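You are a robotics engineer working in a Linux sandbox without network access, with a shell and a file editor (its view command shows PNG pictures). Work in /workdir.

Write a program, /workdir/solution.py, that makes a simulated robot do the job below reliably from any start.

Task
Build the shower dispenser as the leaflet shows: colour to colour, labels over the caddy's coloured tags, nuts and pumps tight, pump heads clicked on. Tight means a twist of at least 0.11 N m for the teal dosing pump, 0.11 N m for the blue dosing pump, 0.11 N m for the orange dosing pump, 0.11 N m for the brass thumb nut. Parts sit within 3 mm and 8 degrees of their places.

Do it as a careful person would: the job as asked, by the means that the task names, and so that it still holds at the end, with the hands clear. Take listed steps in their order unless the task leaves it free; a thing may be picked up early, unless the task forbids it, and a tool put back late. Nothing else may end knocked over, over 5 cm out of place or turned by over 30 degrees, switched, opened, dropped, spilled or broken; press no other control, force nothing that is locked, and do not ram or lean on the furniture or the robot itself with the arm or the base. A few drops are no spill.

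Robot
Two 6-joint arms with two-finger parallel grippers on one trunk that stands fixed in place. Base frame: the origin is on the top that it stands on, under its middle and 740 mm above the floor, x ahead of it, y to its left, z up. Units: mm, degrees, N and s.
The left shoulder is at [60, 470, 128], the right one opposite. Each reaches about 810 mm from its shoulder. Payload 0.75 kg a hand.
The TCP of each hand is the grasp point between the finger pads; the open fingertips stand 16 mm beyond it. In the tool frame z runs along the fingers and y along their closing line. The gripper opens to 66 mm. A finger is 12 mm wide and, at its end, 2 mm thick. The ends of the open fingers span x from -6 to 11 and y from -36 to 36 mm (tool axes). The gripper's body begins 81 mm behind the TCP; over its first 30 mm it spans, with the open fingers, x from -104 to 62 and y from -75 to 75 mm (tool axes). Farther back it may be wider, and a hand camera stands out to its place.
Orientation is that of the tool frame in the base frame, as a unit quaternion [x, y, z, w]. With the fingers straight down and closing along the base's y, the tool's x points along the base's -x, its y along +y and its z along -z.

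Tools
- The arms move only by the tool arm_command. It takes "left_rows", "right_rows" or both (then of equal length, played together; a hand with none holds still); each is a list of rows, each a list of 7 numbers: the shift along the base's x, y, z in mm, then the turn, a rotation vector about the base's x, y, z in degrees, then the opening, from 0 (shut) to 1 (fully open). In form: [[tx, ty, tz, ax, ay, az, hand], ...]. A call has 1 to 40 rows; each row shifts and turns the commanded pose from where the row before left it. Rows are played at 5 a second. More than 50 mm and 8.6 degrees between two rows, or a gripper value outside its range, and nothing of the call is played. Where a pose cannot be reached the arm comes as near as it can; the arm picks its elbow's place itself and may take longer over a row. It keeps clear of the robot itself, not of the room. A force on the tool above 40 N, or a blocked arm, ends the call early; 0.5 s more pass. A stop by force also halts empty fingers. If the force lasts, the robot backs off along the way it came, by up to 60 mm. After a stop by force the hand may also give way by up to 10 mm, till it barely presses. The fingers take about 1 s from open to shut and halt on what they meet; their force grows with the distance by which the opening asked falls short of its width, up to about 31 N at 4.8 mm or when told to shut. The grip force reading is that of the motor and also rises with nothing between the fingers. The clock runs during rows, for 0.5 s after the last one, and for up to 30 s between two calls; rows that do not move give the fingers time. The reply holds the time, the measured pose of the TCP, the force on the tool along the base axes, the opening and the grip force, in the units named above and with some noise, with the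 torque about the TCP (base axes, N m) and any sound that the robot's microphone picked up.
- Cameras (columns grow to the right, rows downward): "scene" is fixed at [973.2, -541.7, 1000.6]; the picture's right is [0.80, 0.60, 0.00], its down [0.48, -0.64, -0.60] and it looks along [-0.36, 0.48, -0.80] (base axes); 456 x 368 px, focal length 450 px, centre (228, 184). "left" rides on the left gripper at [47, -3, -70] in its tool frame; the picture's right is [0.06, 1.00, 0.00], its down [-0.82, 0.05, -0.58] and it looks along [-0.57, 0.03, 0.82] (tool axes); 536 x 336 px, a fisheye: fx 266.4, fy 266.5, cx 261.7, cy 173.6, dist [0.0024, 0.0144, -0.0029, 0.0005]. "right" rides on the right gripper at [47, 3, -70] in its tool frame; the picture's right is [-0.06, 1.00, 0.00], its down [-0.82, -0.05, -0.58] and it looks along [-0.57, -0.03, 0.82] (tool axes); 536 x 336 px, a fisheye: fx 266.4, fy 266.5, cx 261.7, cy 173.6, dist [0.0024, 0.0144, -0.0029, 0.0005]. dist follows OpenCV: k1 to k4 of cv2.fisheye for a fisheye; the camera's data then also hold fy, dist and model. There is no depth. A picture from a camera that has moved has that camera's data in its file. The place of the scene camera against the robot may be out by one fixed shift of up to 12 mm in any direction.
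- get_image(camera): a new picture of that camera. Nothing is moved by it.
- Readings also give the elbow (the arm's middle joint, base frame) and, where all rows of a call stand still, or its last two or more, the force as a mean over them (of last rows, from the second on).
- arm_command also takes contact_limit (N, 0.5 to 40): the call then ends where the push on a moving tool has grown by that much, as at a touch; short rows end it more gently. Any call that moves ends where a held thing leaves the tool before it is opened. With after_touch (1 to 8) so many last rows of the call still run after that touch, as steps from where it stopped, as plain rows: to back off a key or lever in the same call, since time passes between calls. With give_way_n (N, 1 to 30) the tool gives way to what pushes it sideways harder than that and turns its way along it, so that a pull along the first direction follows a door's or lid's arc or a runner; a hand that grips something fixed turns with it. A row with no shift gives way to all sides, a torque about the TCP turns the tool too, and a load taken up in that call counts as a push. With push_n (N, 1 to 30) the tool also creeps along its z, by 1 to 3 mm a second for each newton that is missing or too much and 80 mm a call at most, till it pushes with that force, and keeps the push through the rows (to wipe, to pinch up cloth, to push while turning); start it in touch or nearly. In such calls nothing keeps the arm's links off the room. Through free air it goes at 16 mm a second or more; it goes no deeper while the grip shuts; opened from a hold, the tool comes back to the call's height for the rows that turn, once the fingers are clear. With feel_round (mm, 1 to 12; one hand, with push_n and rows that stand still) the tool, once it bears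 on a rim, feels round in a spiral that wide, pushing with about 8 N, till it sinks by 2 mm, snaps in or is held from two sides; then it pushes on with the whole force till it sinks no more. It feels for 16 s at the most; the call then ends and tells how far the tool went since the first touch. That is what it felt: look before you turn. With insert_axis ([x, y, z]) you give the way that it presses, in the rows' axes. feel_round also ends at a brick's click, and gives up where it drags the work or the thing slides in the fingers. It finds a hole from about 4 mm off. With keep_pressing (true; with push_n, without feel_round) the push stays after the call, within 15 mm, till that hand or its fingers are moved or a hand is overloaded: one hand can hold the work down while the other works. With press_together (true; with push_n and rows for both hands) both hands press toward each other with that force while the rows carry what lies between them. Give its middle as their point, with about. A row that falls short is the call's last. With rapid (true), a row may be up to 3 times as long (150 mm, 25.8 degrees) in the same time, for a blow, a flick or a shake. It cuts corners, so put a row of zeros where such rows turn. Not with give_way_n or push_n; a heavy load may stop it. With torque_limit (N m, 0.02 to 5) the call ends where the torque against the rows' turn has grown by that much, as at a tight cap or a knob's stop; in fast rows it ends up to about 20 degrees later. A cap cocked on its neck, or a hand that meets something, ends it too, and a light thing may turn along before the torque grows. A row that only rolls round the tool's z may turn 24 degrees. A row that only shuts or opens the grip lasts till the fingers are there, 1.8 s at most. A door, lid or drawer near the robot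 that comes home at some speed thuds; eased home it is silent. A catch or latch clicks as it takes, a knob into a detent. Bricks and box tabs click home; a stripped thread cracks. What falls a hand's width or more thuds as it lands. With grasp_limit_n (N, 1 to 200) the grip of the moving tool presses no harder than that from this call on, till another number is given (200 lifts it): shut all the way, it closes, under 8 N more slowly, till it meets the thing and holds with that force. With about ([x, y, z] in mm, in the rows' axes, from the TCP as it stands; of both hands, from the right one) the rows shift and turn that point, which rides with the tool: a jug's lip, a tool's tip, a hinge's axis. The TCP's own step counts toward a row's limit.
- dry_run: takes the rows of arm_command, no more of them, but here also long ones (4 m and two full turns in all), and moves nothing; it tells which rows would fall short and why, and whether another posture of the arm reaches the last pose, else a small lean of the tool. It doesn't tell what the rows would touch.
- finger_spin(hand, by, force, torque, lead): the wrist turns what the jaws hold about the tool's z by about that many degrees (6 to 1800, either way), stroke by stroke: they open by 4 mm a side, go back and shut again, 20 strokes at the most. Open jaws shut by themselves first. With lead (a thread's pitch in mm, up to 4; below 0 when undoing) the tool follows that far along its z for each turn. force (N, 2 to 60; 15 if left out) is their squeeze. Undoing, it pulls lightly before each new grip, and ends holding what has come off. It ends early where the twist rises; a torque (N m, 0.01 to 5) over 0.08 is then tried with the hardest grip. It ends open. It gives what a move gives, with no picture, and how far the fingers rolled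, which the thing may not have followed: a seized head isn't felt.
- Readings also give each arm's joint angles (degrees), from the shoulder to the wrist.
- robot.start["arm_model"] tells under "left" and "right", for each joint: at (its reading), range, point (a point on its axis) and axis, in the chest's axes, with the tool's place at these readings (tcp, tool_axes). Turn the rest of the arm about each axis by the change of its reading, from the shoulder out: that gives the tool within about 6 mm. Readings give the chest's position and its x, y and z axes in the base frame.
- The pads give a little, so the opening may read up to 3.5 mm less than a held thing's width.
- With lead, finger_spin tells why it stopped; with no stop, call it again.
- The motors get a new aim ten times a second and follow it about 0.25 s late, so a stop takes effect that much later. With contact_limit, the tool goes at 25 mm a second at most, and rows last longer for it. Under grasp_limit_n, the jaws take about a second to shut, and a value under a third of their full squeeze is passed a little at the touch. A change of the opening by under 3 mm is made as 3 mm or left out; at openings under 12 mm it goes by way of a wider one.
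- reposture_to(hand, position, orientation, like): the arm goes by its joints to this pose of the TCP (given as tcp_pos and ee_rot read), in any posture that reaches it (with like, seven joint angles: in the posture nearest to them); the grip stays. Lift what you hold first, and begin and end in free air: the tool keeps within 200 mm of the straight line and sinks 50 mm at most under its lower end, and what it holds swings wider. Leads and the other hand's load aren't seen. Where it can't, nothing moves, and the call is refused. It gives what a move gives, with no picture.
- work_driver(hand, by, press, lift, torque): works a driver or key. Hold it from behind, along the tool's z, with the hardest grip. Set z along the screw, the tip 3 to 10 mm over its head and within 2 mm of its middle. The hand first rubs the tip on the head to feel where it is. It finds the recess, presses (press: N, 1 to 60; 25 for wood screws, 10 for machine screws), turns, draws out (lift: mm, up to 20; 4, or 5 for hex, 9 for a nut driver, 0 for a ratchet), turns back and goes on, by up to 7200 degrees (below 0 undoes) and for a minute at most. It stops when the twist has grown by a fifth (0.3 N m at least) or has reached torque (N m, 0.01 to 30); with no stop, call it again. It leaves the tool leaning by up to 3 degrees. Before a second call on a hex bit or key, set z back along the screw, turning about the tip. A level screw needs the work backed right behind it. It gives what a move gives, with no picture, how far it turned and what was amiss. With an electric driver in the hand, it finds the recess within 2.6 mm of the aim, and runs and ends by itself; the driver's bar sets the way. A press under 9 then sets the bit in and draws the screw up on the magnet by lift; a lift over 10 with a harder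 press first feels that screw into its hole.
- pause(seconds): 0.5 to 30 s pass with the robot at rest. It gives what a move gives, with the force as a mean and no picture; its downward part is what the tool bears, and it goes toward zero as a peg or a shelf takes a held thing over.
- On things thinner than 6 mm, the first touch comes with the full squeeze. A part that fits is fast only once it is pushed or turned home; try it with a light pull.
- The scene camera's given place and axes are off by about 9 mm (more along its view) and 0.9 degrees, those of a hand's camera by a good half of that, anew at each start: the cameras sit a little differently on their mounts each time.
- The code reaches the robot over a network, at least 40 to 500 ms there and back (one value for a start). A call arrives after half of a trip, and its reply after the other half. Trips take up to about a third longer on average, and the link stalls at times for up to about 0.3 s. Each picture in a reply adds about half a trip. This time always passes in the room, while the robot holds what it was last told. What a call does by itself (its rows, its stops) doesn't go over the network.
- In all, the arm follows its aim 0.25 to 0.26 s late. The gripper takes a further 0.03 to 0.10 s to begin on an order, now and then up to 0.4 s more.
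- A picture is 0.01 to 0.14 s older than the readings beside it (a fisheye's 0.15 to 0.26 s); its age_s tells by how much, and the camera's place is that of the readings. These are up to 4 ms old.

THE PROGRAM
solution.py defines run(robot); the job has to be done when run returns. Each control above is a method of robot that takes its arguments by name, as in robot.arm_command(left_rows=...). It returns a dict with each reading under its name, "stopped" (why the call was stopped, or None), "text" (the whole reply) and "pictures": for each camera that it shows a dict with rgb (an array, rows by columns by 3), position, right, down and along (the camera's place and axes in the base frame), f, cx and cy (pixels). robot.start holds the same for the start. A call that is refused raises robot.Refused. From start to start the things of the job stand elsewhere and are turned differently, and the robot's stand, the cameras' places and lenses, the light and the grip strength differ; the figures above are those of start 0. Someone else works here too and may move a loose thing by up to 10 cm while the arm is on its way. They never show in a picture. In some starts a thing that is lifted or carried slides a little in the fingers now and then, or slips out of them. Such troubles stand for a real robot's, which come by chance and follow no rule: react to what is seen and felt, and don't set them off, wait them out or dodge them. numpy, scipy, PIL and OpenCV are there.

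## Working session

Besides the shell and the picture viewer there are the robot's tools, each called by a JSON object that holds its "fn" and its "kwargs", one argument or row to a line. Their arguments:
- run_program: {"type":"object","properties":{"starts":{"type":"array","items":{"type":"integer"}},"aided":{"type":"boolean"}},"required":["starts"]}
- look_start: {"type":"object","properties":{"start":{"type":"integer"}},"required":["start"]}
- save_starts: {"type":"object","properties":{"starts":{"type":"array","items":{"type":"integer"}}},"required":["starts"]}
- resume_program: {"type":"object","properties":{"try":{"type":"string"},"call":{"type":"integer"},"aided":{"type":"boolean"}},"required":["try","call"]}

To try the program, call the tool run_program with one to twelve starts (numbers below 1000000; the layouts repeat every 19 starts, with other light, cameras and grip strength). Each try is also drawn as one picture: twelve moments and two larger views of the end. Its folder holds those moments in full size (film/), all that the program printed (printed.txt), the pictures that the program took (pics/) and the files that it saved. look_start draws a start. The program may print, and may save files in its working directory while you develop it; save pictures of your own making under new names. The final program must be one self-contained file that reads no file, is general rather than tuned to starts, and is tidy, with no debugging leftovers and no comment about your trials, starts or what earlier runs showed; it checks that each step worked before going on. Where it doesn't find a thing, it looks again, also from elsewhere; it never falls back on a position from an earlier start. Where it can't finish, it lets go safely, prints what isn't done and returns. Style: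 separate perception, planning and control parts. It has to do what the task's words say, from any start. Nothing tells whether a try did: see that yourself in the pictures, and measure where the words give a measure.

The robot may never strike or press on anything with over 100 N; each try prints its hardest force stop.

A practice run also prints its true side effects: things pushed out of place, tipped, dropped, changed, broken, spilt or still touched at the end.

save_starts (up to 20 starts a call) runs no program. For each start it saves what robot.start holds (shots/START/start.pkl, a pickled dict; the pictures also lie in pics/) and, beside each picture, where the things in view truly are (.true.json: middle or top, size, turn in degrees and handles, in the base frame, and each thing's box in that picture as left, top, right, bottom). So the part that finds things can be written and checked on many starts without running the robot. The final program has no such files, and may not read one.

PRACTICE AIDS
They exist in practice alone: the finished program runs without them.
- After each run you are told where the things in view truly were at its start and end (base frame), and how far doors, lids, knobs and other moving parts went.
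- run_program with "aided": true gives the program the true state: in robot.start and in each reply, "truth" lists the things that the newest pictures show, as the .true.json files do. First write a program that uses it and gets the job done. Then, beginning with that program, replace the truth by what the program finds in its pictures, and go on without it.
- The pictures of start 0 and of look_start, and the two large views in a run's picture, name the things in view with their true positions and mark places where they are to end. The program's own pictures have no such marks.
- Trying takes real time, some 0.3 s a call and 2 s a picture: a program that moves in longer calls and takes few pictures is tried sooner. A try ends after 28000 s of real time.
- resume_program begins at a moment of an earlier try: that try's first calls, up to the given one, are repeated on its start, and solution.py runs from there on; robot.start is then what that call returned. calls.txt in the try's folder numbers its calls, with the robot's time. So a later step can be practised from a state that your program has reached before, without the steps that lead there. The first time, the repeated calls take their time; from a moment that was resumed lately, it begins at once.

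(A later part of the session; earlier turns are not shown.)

```bash
cd /workdir/dev; cat job.py
```

```text
from control import *
# ======================================================================================
# The job: getting about and finding things
# ======================================================================================

CADDY_LOOKS = ((20, 0, 0), (30, 22, 75), (25, -22, -75), (45, 0, -150), (30, 8, 140))
AREA_LOOKS = {"left": (((640, 170), (15, 0, 100)), ((430, 190), (0, 0, 30)), ((400, 430), (5, 0, -130)),
                       ((470, 330), (20, 10, 150)), ((620, 440), (10, 0, 0)), ((580, 300), (5, -10, -60))),
              "right": (((560, -290), (15, 15, 90)), ((470, -300), (5, -20, -60)), ((510, -410), (0, 0, 0)))}
PARKED = np.array([0.0, -24.0, 98.0, 0.0, 88.0, 0.0])
SAFE_HEIGHT, UNKNOWN_HEIGHT = 330.0, 135.0


class Scout:
    """Takes the hands' cameras to where they are needed."""

    def __init__(self, robot):
        self.robot, self.world = robot, World()
        self.arms = [Arm(robot, side) for side in SIDES]
        self.eyes = Eyes(robot, self.world, self.arms)
        self.views = []

    def park(self, *arms, table=0.0):
        for arm in arms:
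            if np.abs(arm.q - PARKED).max() > 5:
                arm.follow(route(arm, Room(self.world.placed(arm.load), table), PARKED))
                self.carried(arm)

    def carried(self, arm):
        arm.strain = np.zeros(6)
        if arm.load:
            arm.load.T = arm.tool() @ arm.grip

    def travel(self, arm, goal, table=0.0):
        """Takes an arm to these joint angles, once the other one is out of the way."""
        if goal is None:
            raise Setback(f"the {arm.side} arm cannot reach that far")
        self.park(*[other for other in self.arms if other is not arm], table=table)
        arm.follow(route(arm, Room(self.world.placed(arm.load), table), goal))
        self.carried(arm)

    def look(self, arm, target, distance, posture):
        """A picture, if it can be had, from high enough to clear whatever has not been seen yet."""
        goal = viewpoint(arm, Room(self.world.placed(), UNKNOWN_HEIGHT), np.asarray(target, float), distance, *posture)
        if goal is None or arm.load:
            return []
        arm.opening = FULL_OPENING
        self.travel(arm, goal, UNKNOWN_HEIGHT)
        return [self.eyes.take(arm)]

    def look_from(self, subject, target, direction, distance=200, arms=None):
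        stand = vantage([arm for arm in arms or self.arms if not arm.load], self.world, subject, target, direction, distance)
        if stand is None:
            return []
        if stand[0].tool()[2, 3] > SAFE_HEIGHT - 50:
            stand[0].opening = FULL_OPENING
        self.travel(*stand)
        return [self.eyes.take(stand[0])]

    def rise_and_park(self):
        """Takes both hands aside, high over everything, before anything has been seen."""
        for arm in self.arms:
            raised = arm.q.copy()
            while fk(arm.side, raised)[2, 3] < SAFE_HEIGHT:
                raised[1] -= 1
            arm.follow([raised, PARKED])

    def survey(self):
        world, eyes = self.world, self.eyes
        self.rise_and_park()
        views = [eyes.take()]
        eyes.find([world.caddy], views, [np.array([470, 0])], 160)
        for arm in self.arms:
            for posture in CADDY_LOOKS:
                views += self.look(arm, world.caddy.heart(), 240, posture)
            for place, posture in AREA_LOOKS[arm.side]:
                views += self.look(arm, (*place, 20), 300, posture)
        eyes.learn_fingers(views)
        eyes.learn_arms(views)
        eyes.find([world.leaflet], views, [(190, 0)], 160)
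        eyes.find([world.trays[0]], views, [(510, 320)], 130)
        eyes.find([world.trays[1]], views, [(510, -320)], 130)
        eyes.find(world.bottles, views)
        eyes.find([world.bar], views, [(510, -400)], 110)
        eyes.find(world.pumps + world.heads + world.nuts, views)
        eyes.learn_from_parts(views)
        self.views = views
        note("surveyed", [(t.name, round(t.proof, 2)) for t in [world.caddy, world.leaflet] + world.trays + world.parts if t.proof < 0.4])  #D

    def look_round(self, point):
        """Pictures of the table round a point, by the fixed camera and the nearest free hand."""
        self.park(*self.arms)
        arm = min(self.arms, key=lambda arm: length(point - SHOULDER[arm.side]) + 1000 * bool(arm.load))
        views = [self.eyes.take()]
        for posture in ((5, 0, 0), (25, 20, 80), (15, -20, -80)):
            views += self.look(arm, (point[0], point[1], 20), 300, posture)
        return views

    def look_everywhere(self):
        self.park(*self.arms)
        return [view for arm in self.arms for place, posture in AREA_LOOKS[arm.side] + (((450, 0), (20, 0, 0)),)
                for view in self.look(arm, (*place, 20), 300, posture)]

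    def relocate(self, part):
        """Looks for a part that is not where it was: first round that place, then all over the table."""
        last = None if part.T is None else part.heart()
        part.T, part.seat, part.label_read, views = None, None, False, []
        for wide in (False, True)[last is None:]:
            views += self.look_everywhere() if wide else self.look_round(last)
            if part.kind is BAR:
                seeds = [(x, y) for x in (380, 580) for y in range(-500, 501, 200)] if wide else [last]
                self.eyes.find([part], views, seeds, 120)
            else:
                self.eyes.find([part], views)
            note("relocate", part.name, wide, part.proof, part.T is not None and part.heart(), part.T is not None and part.T[:3, 2], tru(self, part))  #D
            if part.proof > (0.25 if wide else 0.36):
                self.views = views
                return
        part.T = None
        raise Setback(f"the {part.name} cannot be found")

    def follow_caddy(self, views):
        """Finds the caddy in these pictures or, failing that, in new ones."""
        if not self.eyes.check_caddy(views, (8, 30)):
            note("caddy lost", self.eyes.proof)  #D
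            self.find_caddy()

    def find_caddy(self):
        if not self.eyes.check_caddy(self.look_round(self.world.caddy.heart()), (8, 50, 120)):
            raise Setback("the caddy cannot be found")

    def read_label(self, bottle):
        for k in range(6):
            doubtful = self.eyes.read_label(bottle, self.views)
            if not doubtful:
                bottle.label_read = True
                return
            T = doubtful[k % len(doubtful)]
            self.views += self.look_from(bottle, apply(T, LABEL), unit(0.7 * Z - T[:3, 1]))
        raise Setback(f"the label of the {bottle.name} cannot be made out")

    def read_tags(self):
        caddy, views = self.world.caddy, []
        for turn in (35, -35, 215, 145, 0, 180):
            front = np.sign(caddy.T[0, 1]) * rz(turn) @ caddy.T[:3, 1]
            tag = apply(caddy.T, TAG * (1, -np.sign(front @ caddy.T[:3, 1]), 1))
            views += self.look_from(caddy, tag, unit(front + 0.8 * Z), 220)
            self.follow_caddy(views[-1:] or [self.eyes.take()])
            self.eyes.read_tags(views)
            if self.world.socket:
                note("tags", self.world.socket, len(views))  #D
                return
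        raise Setback("the caddy's tags cannot be made out")

    def look_from_front(self, part, target, turn, arms=None):
        return self.look_from(part, target, unit(0.9 * Z - rz(turn) @ self.world.caddy.T[:3, 1]), 190, arms)

    def inspect(self, part, arm):
        """Whether a part sits at its seat, as seen from where the arm is or, in doubt, from the sides. If it does
        not, its pose is set to what is seen."""
        world, seat, views = self.world, part.seat, []
        for turn in (None, 40, -40):
            new = [self.eyes.take(arm)] if turn is None else self.look_from_front(part, part.heart(), turn)
            views, part.seat = views + new, None
            if new and self.eyes.check_caddy(new, (8,) if turn is None else (8, 30)) | (turn is None):
                part.T = world.caddy.T @ pose(p=seat)
                there, local = self.eyes.check_fitted(part, new), inv(world.caddy.T) @ part.T
                note("inspect", part.name, len(views), there, local[:3, 3], azimuth(local[:, 0]), self.eyes.proof, tru(self, part))  #D
                if there and length(local[:3, 3] - seat) < 5:
                    part.seat = seat
                    world.put_caddy(world.caddy.T)
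                    return True
        self.eyes.anchor(views)
        part.T = world.caddy.T @ pose(p=seat)
        T = self.eyes.measure(part, views)
        note("measured", T is not None and untwist(inv(world.caddy.T) @ T), self.eyes.proof)  #D
        if T is None:
            raise Lost(f"the {part.name} is not on the caddy")
        part.T = T
        return False


# ======================================================================================
# The job: handling things
# ======================================================================================

# An opening that a part has to pass on its way down: its height over the place where the part is let go, how far
# to go in, how far in shows that it has passed, the leading points of the part, and the stir and swing that help it in.
Gate = collections.namedtuple("Gate", "mouth depth passed tips stir swing")
# How a part goes on: its heights on the caddy when let go and when home, the rise from which it is let down, how far
# the aim is pressed on at the end, and the gates.
Mount = collections.namedtuple("Mount", "loose home rise press gates")
MOUNTS = {
    BOTTLE: Mount(SOCKET_FLOOR, SOCKET_FLOOR, 40, 4, [Gate(19.3, 9, 4, [0 * Z], 3, 2)]),
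    BAR: Mount(BAR_SEAT, BAR_SEAT, 38, 3, [Gate(20, 11, 5.5, [x * X for x in STUDS], 3, 1.3)]),
    NUT: Mount(BAR_TOP + 6, BAR_TOP, 28, 2, [Gate(6, 7.5, 2.8, [0 * Z], 3.2, 0)]),
    PUMP: Mount(123, 117, 105, 3, [Gate(93.2, 35, 15, [-TUBE_LENGTH * Z], 0, 0), Gate(7, 9, 3.2, [0 * Z], 3, 0)]),
    HEAD: Mount(153, 147, 26, 5, [Gate(2.4, 7.4, None, [0 * Z], 0, 0)])}
PITCH = {NUT: 1.0, PUMP: 3.0}
TIGHT = 0.13


class Fitter(Scout):
    """Takes things, and puts them on the caddy."""

    def grasp(self, part, hold, least):
        """Comes to a part, looks at it once more, and grips it."""
        arm, G = hold.arm, hold.grasp.G
        self.park(*[other for other in self.arms if other is not arm])
        arm.opening = hold.opening
        self.travel(arm, arm.model.joints_for(backed(part.T @ G, STAND_OFF)))
        before = part.T  #D
        there = self.eyes.check(part, [self.eyes.take(arm)], least)
        note("seen", part.name, arm.side, there, step_between(before, part.T), self.eyes.proof)  #D
        if not there:
            raise Lost(f"the {part.name} is not where it was")
        T = part.T @ G
        arm.line(backed(T, 30))
        arm.strain = np.zeros(6)
        arm.line(T, touch=25)
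        note("arrived", step_between(T, arm.tool()))  #D
        if length(step_between(T, arm.tool())[:3]) > 7:
            raise Lost(f"something is in the way of the fingers at the {part.name}")
        arm.settle(T, tolerance=1.0)
        arm.set_fingers(0)
        note("gripped", step_between(T, arm.tool()), arm.width, hold.grasp.width)  #D
        if not max(hold.grasp.width - 5, 1) < arm.width < hold.grasp.width + 3:
            arm.set_fingers(hold.opening)
            raise Lost(f"the fingers missed the {part.name}")
        arm.load, arm.grip, part.seat, part.turned = part, inv(G), None, 0.0

    def pick(self, part, hold):
        self.grasp(part, hold, 0.35 if part.proof > 0.5 else 0.25)
        T = hold.arm.tool()
        hold.arm.line(*[shifted(T, shift) for shift in hold.way_out])
        self.watch_load(hold.arm)

    def watch_load(self, arm):
        view = self.eyes.take(arm)
        before = arm.grip  #D
        seen = arm.width > 1 and self.eyes.check_load(arm, view)
        change = np.r_[apply(arm.grip, arm.load.kind.heart) - apply(before, arm.load.kind.heart), untwist(arm.grip @ inv(before))[3:]]  #D
        if not seen or np.abs(change).max() > 2.5: note("load", seen, change, self.eyes.proof, arm.width)  #D
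        if not seen:
            raise Setback(f"the {arm.load.name} does not show in the hand")
        return view

    def release(self, arm):
        """Opens the fingers as far as there is room, and draws them back."""
        part, width = arm.load, arm.width + 1.5
        arm.relax()
        part.T, arm.load = arm.tool() @ arm.grip, None
        arm.set_fingers(access(arm, Room(self.world.placed(part)), arm.tool(), width)[1] or width + 9)
        self.withdraw(arm)

    def withdraw(self, arm):
        """Draws the hand back along its fingers, as far as the arm can."""
        for back in (STAND_OFF, 40, 25, 12):
            if arm.model.joints_for(backed(arm.tool(), back)) is not None:
                arm.line(backed(arm.tool(), back))
                break
        arm.strain = np.zeros(6)

    def drag_caddy(self, place):
        world, caddy = self.world, self.world.caddy
        _, plan = plan_transfer(world, caddy, holds(self.arms, world, caddy, 0), [place], 0)
        if plan is None:
            raise Setback("there is no way to take hold of the caddy")
        arm = plan[0].arm
        self.grasp(caddy, plan[0], 0.3)
        for gain in (1.0, 0.45, 0.5, 0.6, 0.7):
            step = step_between(arm.tool() @ arm.grip, place) * (1, 1, 0, 0, 0, 1)
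            note("drag", step)  #D
            if length(step) < 5:
                break
            arm.line(stepped(arm.tool() @ arm.grip, gain * step) @ inv(arm.grip), pace=8)
        self.release(arm)
        caddy.T = levelled(caddy.T)
        self.follow_caddy([self.eyes.take(arm)])
        note("caddy at", step_between(place, caddy.T), self.eyes.proof)  #D

    def holder(self, part):
        return next((arm for arm in self.arms if arm.load is part), None)

    def lift_needed(self, part):
        """How far a part has to go straight up to come free of the caddy; None if it is not down on it."""
        mount, local = MOUNTS[part.kind], inv(self.world.caddy.T) @ part.T
        lift = mount.loose + mount.rise - local[2, 3]
        on_it = abs(local[0, 3]) < 130 and abs(local[1, 3]) < 15 and local[2, 2] > 0.9 and 10 < lift < mount.rise + 12
        return lift if on_it else None

    def choices(self, part):
        """The ways to take a part or, if it is held, the one in which it is."""
        arm = self.holder(part)
        if arm:
            return [(0, Hold(arm, Grasp(inv(arm.grip), arm.width + 1.5), 0, []))]
        return holds(self.arms, self.world, part, self.lift_needed(part))

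    def set_aside(self, part, hold, place):
        arm = hold.arm
        if arm.load is None:
            self.pick(part, hold)
        self.travel(arm, arm.model.joints_for(shifted(place, SET_DOWN_RISE * Z) @ inv(arm.grip)))
        self.watch_load(arm)
        arm.line(shifted(place, -Z) @ inv(arm.grip), touch=15)
        note("set down", step_between(place, arm.tool() @ arm.grip))  #D
< truncated lines 307-339 >
...r stand in lookouts(arm, world, view, over, apply(local, gate.tips) + gate.mouth * Z):
            arm.line(stand)
            before = world.caddy.T  #D
            seen = self.eyes.check_caddy([self.watch_load(arm)])
            note("lookout", stand[:3, 3] - over[:3, 3], seen, step_between(before, world.caddy.T), self.eyes.proof)  #D
            if seen:
                arm.line(shifted(world.caddy.T @ local, (gate.mouth + 12) * Z) @ inv(arm.grip))
                return
        raise Setback("the caddy does not show past the hand")

    def lower(self, arm, target, height):
        """Takes the load straight down, or up, to that height over its place."""
        arm.shift((target[2, 3] + height - (arm.tool() @ arm.grip)[2, 3]) * Z, pace=6)

    def is_below(self, arm, target, tips, height):
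        """Whether these points of the load have come down to that height over their places."""
        self.watch_load(arm)
        off = apply(arm.load.T, tips) - apply(target, tips)
        note("below?", off[:, 2].max(), height, off[:, :2], arm.force[2])  #D
        return off[:, 2].max() < height and np.abs(off[:, :2]).max() < 9

    def enter(self, arm, local, gate, sighted):
        """Takes the load down through a gate. Where it catches, it is stirred wider, and then lifted and aimed anew."""
        tip, span = np.mean(gate.tips, 0), max(50, np.abs(gate.tips)[:, 0].max())
        for _ in range(4):
            if not sighted:
                self.sight_caddy(arm, local, gate)
            target = self.world.caddy.T @ local
            hover, point = shifted(target, (gate.mouth + 5.5) * Z) @ inv(arm.grip), apply(arm.grip, tip)
            arm.line(hover, pace=8)
            arm.settle(hover, point, span=span)
            note("settled", arm.tries, step_between(hover @ arm.grip, arm.tool() @ arm.grip), tru(self, arm.load))  #D
            over = (arm.tool() @ arm.grip)[2, 3] - target[2, 3] - gate.mouth
            for free, depth, radius in ((over - 2.5, gate.depth + 2.5, gate.stir), (0, 2, 1.5 * gate.stir))[:1 + bool(gate.stir)]:
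                if radius:
                    arm.stir(free, depth, radius, gate.swing, point)
                else:
                    self.lower(arm, target, gate.mouth - gate.depth)
                if gate.passed is None or self.is_below(arm, target, gate.tips, gate.mouth - gate.passed):
                    return target
            arm.relax()
            self.lower(arm, target, gate.mouth + 18)
            if sighted:
                self.eyes.check_caddy([self.watch_load(arm)])
        raise Setback(f"the {arm.load.name} does not go on")

    def put_on(self, part, x):
        """Puts a part on the caddy, that far along it, and sees that it sits there."""
        mount = MOUNTS[part.kind]
        if part.kind is BOTTLE and not part.label_read:
            self.read_label(part)
        arm, local = self.bring(part, (x, 0, mount.loose), mount.rise)
        arm.heard = ""
        for gate in mount.gates:
            target = self.enter(arm, local, gate, gate is not mount.gates[0])
        if gate.depth < gate.mouth:
            self.lower(arm, target, -mount.press)
            if not self.is_below(arm, target, gate.tips, 4):
                arm.stir(0, 3, 2, gate.swing, apply(arm.grip, np.mean(gate.tips, 0)))
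        part.clicked = "snap" in arm.heard
        self.release(arm)
        part.T, part.seat = target, np.array([x, 0, mount.loose])
        self.confirm(part, arm)

    def confirm(self, part, arm):
        if not self.inspect(part, arm):
            raise Setback(f"the {part.name} sits askew")

    def check_label(self, bottle):
        """Sees from the front that a bottle in the caddy does not show a plain face there."""
        views = self.look_from_front(bottle, apply(bottle.T, LABEL), 0)
        if views and self.eyes.check_caddy(views):
            evidence = self.eyes.label_evidence(bottle, bottle.T, views)
            note("label", evidence)  #D
            if evidence < -1:
                bottle.seat, bottle.label_read, self.views = None, False, views
                raise Setback(f"the label of the {bottle.name} is not over its tag")

    def find_again(self, part, arm):
        """Finds a fitted part exactly, in the picture of the hand that is about to work on it."""
        if not self.eyes.check_fitted(part, [self.eyes.take(arm)]):
            self.withdraw(arm)
            self.confirm(part, arm)
            raise Setback(f"the {part.name} does not show under the hand")

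    def stroke(self, part, arm, angle, pace):
        """Takes a screw between the fingers from straight above and turns it; returns whether it resisted."""
        arm.roll(-SIGN[arm.side] * arm.q[5] - np.sign(angle) * max(abs(angle) / 2, 60))
        before = part.T  #D
        self.find_again(part, arm)
        T = screwing_pose(part.T[:3, 3] + 21.5 * Z, azimuth(-arm.tool()[:3, 0])) @ pose(p=-X)
        dbg = ("z", part.T[2, 3], step_between(before, part.T)[:2], self.eyes.proof)  #D
        if length(step_between(arm.tool(), T)[:3]) > 5:
            arm.line(T, pace=8)
        arm.settle(T, tolerance=1.0)
        arm.set_fingers(0)
        if abs(arm.width - part.kind.grips[0].width + 1.5) > 3.5:
            raise Setback(f"the fingers missed the {part.name}")
        start = arm.q[5]
        resisted = "torque" in (arm.roll(angle, pace, torque_limit=TIGHT if angle > 0 else 1.0) or "")
        gone, mount = SIGN[arm.side] * (arm.q[5] - start), MOUNTS[part.kind]
        note("stroke", *dbg, arm.tries, gone, resisted, arm.twist, arm.width, arm.heard)  #D
        part.turned += gone
        sunk = part.seat[2] - max(mount.loose - PITCH[part.kind] * max(part.turned, 0) / 360, mount.home)
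        part.T, part.seat = shifted(part.T, -sunk * Z), part.seat - sunk * Z
        return resisted

    def tighten(self, part):
        """Screws a part down, stroke by stroke, till it resists twice running with its whole thread run in."""
        mount, point, wide = MOUNTS[part.kind], part.T[:3, 3] + 21 * Z, part.kind.grips[0].width + 12
        thread = 360 * (mount.loose - mount.home) / PITCH[part.kind]
        arm = min(self.arms, key=lambda arm: screwing_cost(arm, point))
        T = screwing_pose(point, azimuth(point - SHOULDER[arm.side]))
        high = max(up for up in range(25, 56, 5) if up == 25 or reach_cost(arm, shifted(T, up * Z)) < 12)
        arm.opening, arm.heard = wide, ""
        self.travel(arm, arm.model.joints_for(shifted(T, high * Z)))
        self.follow_caddy([self.eyes.take(arm)])
        stops, most = 0, part.turned + thread + 1100
        while stops < 2:
            if part.turned > most:
                raise Setback(f"the {part.name} does not get tight")
            stops = stops + 1 if self.stroke(part, arm, *((40, 5) if stops else (300, 12))) else 0
            if stops == 2 and part.turned > thread - 270:
                arm.roll(5, 2.5)
                note("last", part.turned, arm.twist)  #D
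            arm.set_fingers(wide)
        cocked = part.turned <= thread - 270
        if cocked:
            self.stroke(part, arm, -min(part.turned + 90, 300), 8)
            arm.set_fingers(wide)
        arm.roll(-SIGN[arm.side] * arm.q[5])
        self.withdraw(arm)
        self.confirm(part, arm)
        if cocked:
            raise Setback(f"the {part.name} binds before it is down")

    def press_home(self, head):
        """Presses a head down with the fingertips till it snaps. It takes on their lean, so they stand straight."""
        def stance(arm, lean, up):
            top = apply(head.T, (18 + up) * Z)
            return pose(rz(azimuth(top - SHOULDER[arm.side])) @ ry(180 - lean), top) @ pose(p=-FINGERTIP)

        def best(arms, up, weight):
            return min(((weight * lean + reach_cost(arm, stance(arm, lean, up)), arm, lean)
                        for arm in arms for lean in (0, 1, 2, 3, 4, 6, 9, 13)), key=lambda option: option[0])[1:]

        arm, lean = best(self.arms, 6, 12)
        arm.opening = 30
        self.travel(arm, arm.model.joints_for(stance(arm, best([arm], 25, 3)[1], 25)))
        self.find_again(head, arm)
        arm.opening, arm.heard = 6, ""
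        arm.line(stance(arm, lean, 5), pace=5)
        arm.settle(stance(arm, lean, 5), FINGERTIP, tolerance=1.0)
        note("press", arm.side, lean, arm.width)  #D
        arm.shift(-11 * Z, pace=4)
        arm.push(36, FINGERTIP)
        arm.relax()
        arm.line(stance(arm, best([arm], 25, 3)[1], 25), pace=8)
        arm.set_fingers(30)
        head.clicked |= "snap" in arm.heard
        head.seat[2] = MOUNTS[HEAD].home if head.clicked else head.seat[2]
        self.confirm(head, arm)
        if not head.clicked:
            raise Setback(f"the {head.name} does not click on")


# ======================================================================================
# The job: the steps in their order
# ======================================================================================


class Job(Fitter):
    TRIES = 5

    def place_caddy(self):
        """Slides the caddy to where the hands can reach straight down to all its screws."""
        world = self.world
        places = caddy_places(self.arms, world)
        if not places:
            raise Setback("there is no place at which the caddy can be worked on")
        _, place, blocking = places[0]
        note("caddy to", place[:2, 3], azimuth(place[:, 0]), [t.name for t in blocking], working_cost(self.arms, place))  #D
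        for part in blocking:
            self.clear_away(part, place)
        self.drag_caddy(place)
        if working_cost(self.arms, world.caddy.T) > working_cost(self.arms, place) + 20:
            raise Setback("the caddy did not come to its place")

    def clear_away(self, part, place):
        world = self.world
        keep_out = [(world.caddy.shape, stepped(world.caddy.T, s * step_between(world.caddy.T, place))) for s in (0.5, 1)]
        mount = MOUNTS[part.kind]
        targets = alike(place @ pose(p=mount.loose * Z), part.kind.period)
        _, staging = plan_staging(self.arms, world, part, self.choices(part), targets, mount.rise, keep_out)
        if staging is None:
            raise Setback(f"the {part.name} cannot be moved out of the caddy's way")
        self.set_aside(part, *staging)

    def station(self, part):
        """How far along the caddy a part belongs."""
        if part.kind is NUT:
            return STUDS[self.world.nuts.index(part)]
        return 0.0 if part.kind is BAR else self.world.socket[part.paint]

    def fit(self, part):
        """Puts a part on and makes it fast, as far as that is still to do."""
        if part.T is None:
            self.relocate(part)
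        if part.seat is None:
            self.put_on(part, self.station(part))
        if part.kind is BOTTLE:
            self.check_label(part)
        elif part.kind is HEAD:
            self.press_home(part)
        elif part.kind in PITCH:
            self.tighten(part)
        part.done = True

    def free_hands(self):
        """Brings the hands clear after a setback. Returns the part that has slipped out of one, if any."""
        world, dropped = self.world, None
        for arm in self.arms:
            arm.relax()
            if arm.load is world.caddy or arm.load and arm.width < 1:
                dropped = arm.load
                self.release(arm)
            elif arm.load:
                arm.load.T = arm.tool() @ arm.grip
                if self.lift_needed(arm.load):
                    arm.shift(self.lift_needed(arm.load) * Z, pace=8)
            elif world.things() and Room(world.placed()).hand_gap(arm.tool(), arm.width) < 20:
                arm.set_fingers(arm.opening or arm.width + 9)
                self.withdraw(arm)
        return dropped

    def recover(self, thing, lost):
        """Finds out, after a setback, where the thing that was worked on and the caddy are now."""
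        dropped = self.free_hands()
        missing = dropped or (thing if lost else None)
        if missing in self.world.parts:
            self.relocate(missing)
        elif thing is not None:
            self.find_caddy()

    def persist(self, steps):
        """Does some (thing, action) steps. One that meets a setback is tried again after the others."""
        steps, setbacks, failure = collections.deque(steps), collections.Counter(), None
        while steps:
            thing, action = step = steps.popleft()
            try:
                action()
                checkpoint(self, thing and thing.name)  #D
                continue
            except (Setback, self.robot.Refused) as setback:
                print(f"Setback: {setback}.")
                note("SETBACK", setback)  #D
                setbacks[thing] += 1
                trouble = setback
            try:
                self.recover(thing, isinstance(trouble, Lost))
            except (Setback, self.robot.Refused) as further:
                print(f"Setback: {further}.")
                note("SETBACK", further)  #D
            held = thing is not None and self.holder(thing)
            if setbacks[thing] < self.TRIES:
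                steps.insert(0 if held or thing and thing.seat is not None else len(steps), step)
            elif held:
                raise trouble
            else:
                failure = trouble
        if failure:
            raise failure

    def build(self):
        world = self.world
        if world.caddy.T is None:
            self.persist([(None, self.survey)])
        if not world.socket:
            self.persist([(bottle, functools.partial(self.read_label, bottle)) for bottle in world.bottles])
            self.persist([(world.caddy, self.place_caddy)])
            self.persist([(world.caddy, self.read_tags)])
        for parts in (world.bottles, [world.bar], world.nuts, world.pumps, world.heads):
            self.persist([(part, functools.partial(self.fit, part)) for part in parts if not part.done])

    def put_down(self, arm):
        """Sets what a hand holds down on a free part of the table."""
        part = arm.load
        _, plan = plan_transfer(self.world, part, self.choices(part), free_places(self.world, part, []), SET_DOWN_RISE)
        if plan is None:
            raise Setback(f"there is no place to set the {part.name} down")
        self.set_aside(part, *plan)

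    def finish(self):
        """Empties the hands and takes them aside, and prints what is not done."""
        for action in (self.free_hands, *(functools.partial(self.put_down, arm) for arm in self.arms if arm.load),
                       *(functools.partial(self.park, arm) for arm in self.arms)):
            try:
                action()
            except (Setback, self.robot.Refused) as setback:
                print(f"Setback: {setback}.")
        left = [part.name for part in self.world.parts if not part.done]
        print(f"Not done: {', '.join(left)}." if left else "The dispenser is built.")
```

```bash
cd /workdir/dev; sed -n 302,345p job.py; cat control.py
```

```text
            self.pick(part, hold)
        self.travel(arm, arm.model.joints_for(shifted(place, SET_DOWN_RISE * Z) @ inv(arm.grip)))
        self.watch_load(arm)
        arm.line(shifted(place, -Z) @ inv(arm.grip), touch=15)
        note("set down", step_between(place, arm.tool() @ arm.grip))  #D
        self.release(arm)
        part.T = place
        if not self.eyes.check(part, [self.eyes.take(arm)]):
            raise Lost(f"the {part.name} did not stay where it was put")
        note("lies", step_between(place, part.T), self.eyes.proof)  #D

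    def bring(self, part, seat, rise):
        """Takes a part to that height over its seat, by way of the table if it needs another grasp. Returns the
        arm, and the part's place in the caddy's frame."""
        world = self.world
        for _ in range(5):
            choices, targets = self.choices(part), alike(world.caddy.T @ pose(p=seat), part.kind.period)
            cost, plan = plan_transfer(world, part, choices, targets, rise)
            dear = cost > (70 if self.holder(part) else 35)
            staged, staging = plan_staging(self.arms, world, part, choices, targets, rise, []) if dear else (NEVER, None)
            note("plan", part.name, len(choices), cost, staged, plan and (plan[0].grasp.width, plan[0].grasp.G[:3, 2]), staging and staging[1][:2, 3])  #D
            if staged + 12 < cost:
                self.set_aside(part, *staging)
            elif plan is None:
                break
            elif self.holder(part):
                arm, target = plan[0].arm, plan[1]
                self.travel(arm, arm.model.joints_for(shifted(target, rise * Z) @ inv(arm.grip)))
                return arm, inv(world.caddy.T) @ target
            else:
                self.pick(part, plan[0])
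        raise Setback(f"there is no way to take the {part.name} to its place")

    def sight_caddy(self, arm, local, gate):
        """Goes to where the hand's camera sees the gate past the load, and finds the caddy from there."""
        world, view = self.world, self.watch_load(arm)
        over = shifted(world.caddy.T @ local, (gate.mouth + 12) * Z) @ inv(arm.grip)
        for stand in lookouts(arm, world, view, over, apply(local, gate.tips) + gate.mouth * Z):
            arm.line(stand)
            before = world.caddy.T  #D
            seen = self.eyes.check_caddy([self.watch_load(arm)])
            note("lookout", stand[:3, 3] - over[:3, 3], seen, step_between(before, world.caddy.T), self.eyes.proof)  #D
            if seen:
                arm.line(shifted(world.caddy.T @ local, (gate.mouth + 12) * Z) @ inv(arm.grip))
from grasp import *
# ======================================================================================
# Control
# ======================================================================================


class Arm:
    """Moves one arm to true poses. A joint comes to rest short of its aim by its friction, and sags under weight,
    so the aim is led by that much; slack is where in its band of friction each joint stands now, and strain how far
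    the aim has run on beyond that."""

    FRICTION = np.array([0.3, 0.7, 0.45, 0.08, 0.06, 0.24])
    SAG = np.array([0.0, 0.18, 0.15, 0.7, 0.9, 0.0])
    GIVE = np.array([0.36, 0.36, 0.3, 1.4, 1.8, 0.0])
    LEAST_STEP = np.array([0.25, 0.25, 0.4, 0.0, 0.0, 0.0])

    def __init__(self, robot, side):
        self.robot, self.side, self.heard = robot, side, ""
        self.model = ArmModel(side, inv(self.read(robot.start)) @ View(robot.start["pictures"][side]).given)
        self.slack, self.strain, self.opening = np.zeros(6), np.zeros(6), FULL_OPENING
        self.load = self.grip = None

    def read(self, reply):
        side = self.side
        T = pose(Rotation.from_quat(reply[f"{side}_ee_rot"]).as_matrix(), reply[f"{side}_tcp_pos"])
        self.q = joints_near(side, T, np.delete(reply[f"{side}_joint angles"], 2))
        self.width, self.force = reply[f"{side}_gripper_width"], np.array(reply[f"{side}_force"])
        self.twist = -T[:3, 2] @ reply[f"{side}_wrist_torque"]
        self.heard += "".join(line for line in reply["text"].splitlines() if line.startswith("heard"))
        return T

    def tool(self):
        return self.model.tool(self.q)

    def aim(self, q, slack):
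        return fk(self.side, q - self.SAG * weight_torques(self.side, q) + slack)

    def play(self, steps, most_turn=8.5, **options):
        """Plays steps of the commanded pose, and returns why they were stopped, if so."""
        rows = []
        for step in steps:
            pieces = math.ceil(max(length(step[:3]) / 49, length(step[3:]) / most_turn, 1))
            rows += [[*(step / pieces).tolist(), self.opening / FULL_OPENING]] * pieces
        for first in range(0, len(rows), 40):
            reply = self.robot.arm_command(**{f"{self.side}_rows": rows[first:first + 40]}, **options)
            self.read(reply)
            if reply["stopped"]:
                self.slack, self.strain = np.zeros(6), np.zeros(6)
                return reply["stopped"]
        return None

    def paced(self, way, pace):
        """Joint angles, row by row, along a way; no row is longer than pace, and the ends are eased."""
        dense = [self.q]
        for q in way:
            dense += list(np.linspace(dense[-1], q, 2 + int(np.abs(q - dense[-1]).max() / 3))[1:])
        steps = [step_between(fk(self.side, a), fk(self.side, b)) for a, b in zip(dense, dense[1:])]
        effort = np.cumsum([0] + [max(length(s[:3]) / pace, length(s[3:]) / min(pace, 7.5), 1e-6) for s in steps])
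        marks = np.cumsum([1.0] if effort[-1] < 0.4 else [0.6] + [1.0] * int(effort[-1]) + [0.5, 0.2])
        return np.array([np.interp(marks / marks[-1] * effort[-1], effort, joint) for joint in np.array(dense).T]).T

    def follow(self, way, pace=40.0, touch=None):
        """Goes through joint waypoints. With touch (N), it stops at such a push and tells whether it did."""
        aims, slack, last, run = [self.aim(self.q, self.slack)], self.slack, self.q, np.zeros(6)
        for k, q in enumerate(self.paced(way, pace)):
            move = q - last
            run = np.where(move * run < 0, 0, run) + move
            slack = np.where(np.abs(run) > 0.05 + 0.3 * self.LEAST_STEP, np.sign(run) * self.FRICTION, slack)
            aims += [self.aim(last, (self.slack + 3 * slack) / 4)] * (k == 0) + [self.aim(q, slack)]
            last = q
        steps = [step_between(a, b) for a, b in zip(aims, aims[1:])] + [np.zeros(6)]
        stopped = self.play(steps, **({"contact_limit": touch} if touch else {}))
        if not stopped:
            self.note_lag(slack + last - self.q, run)
        elif not touch or "left the tool" in stopped:
            raise Setback(f"the {self.side} arm was stopped ({stopped})")
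        return bool(stopped)

    def note_lag(self, lag, run):
        """Splits what the joints lag behind their aim, after running so far one way, into slack and strain."""
        self.slack = np.clip(lag, np.where(run > 0.6, self.FRICTION - 0.1, -self.FRICTION),
                             np.where(run < -0.6, 0.1 - self.FRICTION, self.FRICTION))
        self.strain = self.strain + lag - self.slack

    def relax(self):
        """Takes the aim back to where the tool is, after it has pressed or pulled on something."""
        step = step_between(self.aim(self.q + self.strain, self.slack), self.aim(self.q, self.slack))
        self.strain = np.zeros(6)
        if length(step) > 1.5:
            self.play([step / 4] * 4 + [np.zeros(6)])

    def line(self, *poses, pace=15.0, touch=None):
        """Moves the tool along straight lines through true poses."""
        way, last = [], self.tool()
        for T in poses:
            step = step_between(last, T)
            count = 1 + int(max(length(step[:3]) / 12, length(step[3:]) / 4))
            way += [self.model.joints_for(stepped(last, step * (k + 1) / count)) for k in range(count)]
            last = T
        if any(q is None for q in way):
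            raise Setback(f"the {self.side} arm cannot reach along that line")
        return self.follow(way, pace, touch)

    def shift(self, step, **options):
        return self.line(shifted(self.tool(), step), **options)

    def settle(self, T, point=(0, 0, 0), tolerance=0.7, span=50.0):
        """Brings a point of the tool, and what lies within span of it, over the place that it has in the pose T. The
        large joints cannot take very small steps, so the wrist makes up for those."""
        goal = self.model.joints_for(T)
        if goal is None:
            raise Setback(f"the {self.side} arm cannot reach that pose")
        for k in range(10):
            now = self.tool()
            miss, turn = apply(T, point) - apply(now, point), step_between(now, T)[3:]
            steep = k < 4 and (abs(miss[2]) > 2 or length(turn[:2]) > 1.5 or length(miss[:2]) > 4)
            if not steep and max(length(miss[:2]), span * math.radians(abs(turn[2]))) < tolerance * (1 + 0.08 * k):
                break
            q = np.where(np.abs(goal - self.q) > self.LEAST_STEP, goal, self.q) if steep else self.q.copy()
            then = self.model.tool(q)
            left = np.r_[(apply(T, point) - apply(then, point))[:2], step_between(then, T)[5]]
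            J = jacobian(self.side, q, point)[[0, 1, 5], 3:]
            q[3:] += (1.0 if steep else 0.7) * np.linalg.solve(J.T @ J + 0.03 * np.eye(3), J.T @ left)
            self.follow([q], 8.0)
        self.strain = np.zeros(6)
        self.tries = k  #D

    def play_aims(self, aims):
        stopped = self.play([step_between(a, b) for a, b in zip(aims, aims[1:])] + [np.zeros(6)])
        if stopped:
            raise Setback(f"the {self.side} arm was stopped ({stopped})")

    def stir(self, free, depth, radius, swing, point):
        """Goes down by free and then by depth, over which the wrist takes a point of the tool round a growing spiral
        and swings it to and fro."""
        goal = self.model.joints_for(shifted(self.tool(), -(free + depth) * Z))
        if goal is None:
            raise Setback(f"the {self.side} arm cannot reach that pose")
        J = jacobian(self.side, self.q, point)[[0, 1, 5], 3:]
        wrist = np.linalg.solve(J.T @ J + 0.03 * np.eye(3), J.T)
        slack = np.where(np.abs(goal - self.q) > 0.3 * self.LEAST_STEP + 0.05, np.sign(goal - self.q) * self.FRICTION, self.slack)
        aims = [self.aim(self.q, self.slack)]
        for k in range(1, 40):
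            gone, size = np.interp(k, (0, 5, 39), (0, free, free + depth)), np.interp(k, (3, 20, 34, 39), (0, 0.65, 1, 0))
            sway = size * np.array([radius * math.cos(0.85 * k), radius * math.sin(0.85 * k), swing * math.sin(1.35 * k)])
            aims.append(self.aim(self.q + (goal - self.q) * gone / (free + depth) + np.r_[0, 0, 0, wrist @ sway], slack))
        self.play_aims(aims)
        self.note_lag(slack + goal - self.q, np.zeros(6))

    def push(self, most, point):
        """Leans down on a point of the tool, harder and harder, till a snap is heard or the force (N) is reached. Each
        joint is aimed on by as much as it will give, so that the tool stays straight."""
        per_newton = -self.GIVE * np.degrees(jacobian(self.side, self.q, point)[2]) / 1000
        q, start, force = self.q + self.strain, self.tool(), 0.0
        while force < most and "snap" not in self.heard and self.force[2] < 33:
            self.play_aims([self.aim(q + (force + more) * per_newton, self.slack) for more in (0, 1.5, 3)])
            force += 3
        self.strain = q + force * per_newton - self.q
        note("pushed", force, self.force, self.heard, step_between(start, self.tool()))  #D

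    def set_fingers(self, opening):
        self.opening = float(np.clip(opening, 0, FULL_OPENING))
        self.play([np.zeros(6)] * 2)

    def roll(self, angle, pace=20.0, **options):
        """Turns the tool about its own axis, clockwise as seen from behind."""
        axis = self.aim(self.q, self.slack)[:3, 2]
        return self.play([np.r_[0, 0, 0, angle * axis], np.zeros(6)], pace, **options)
```

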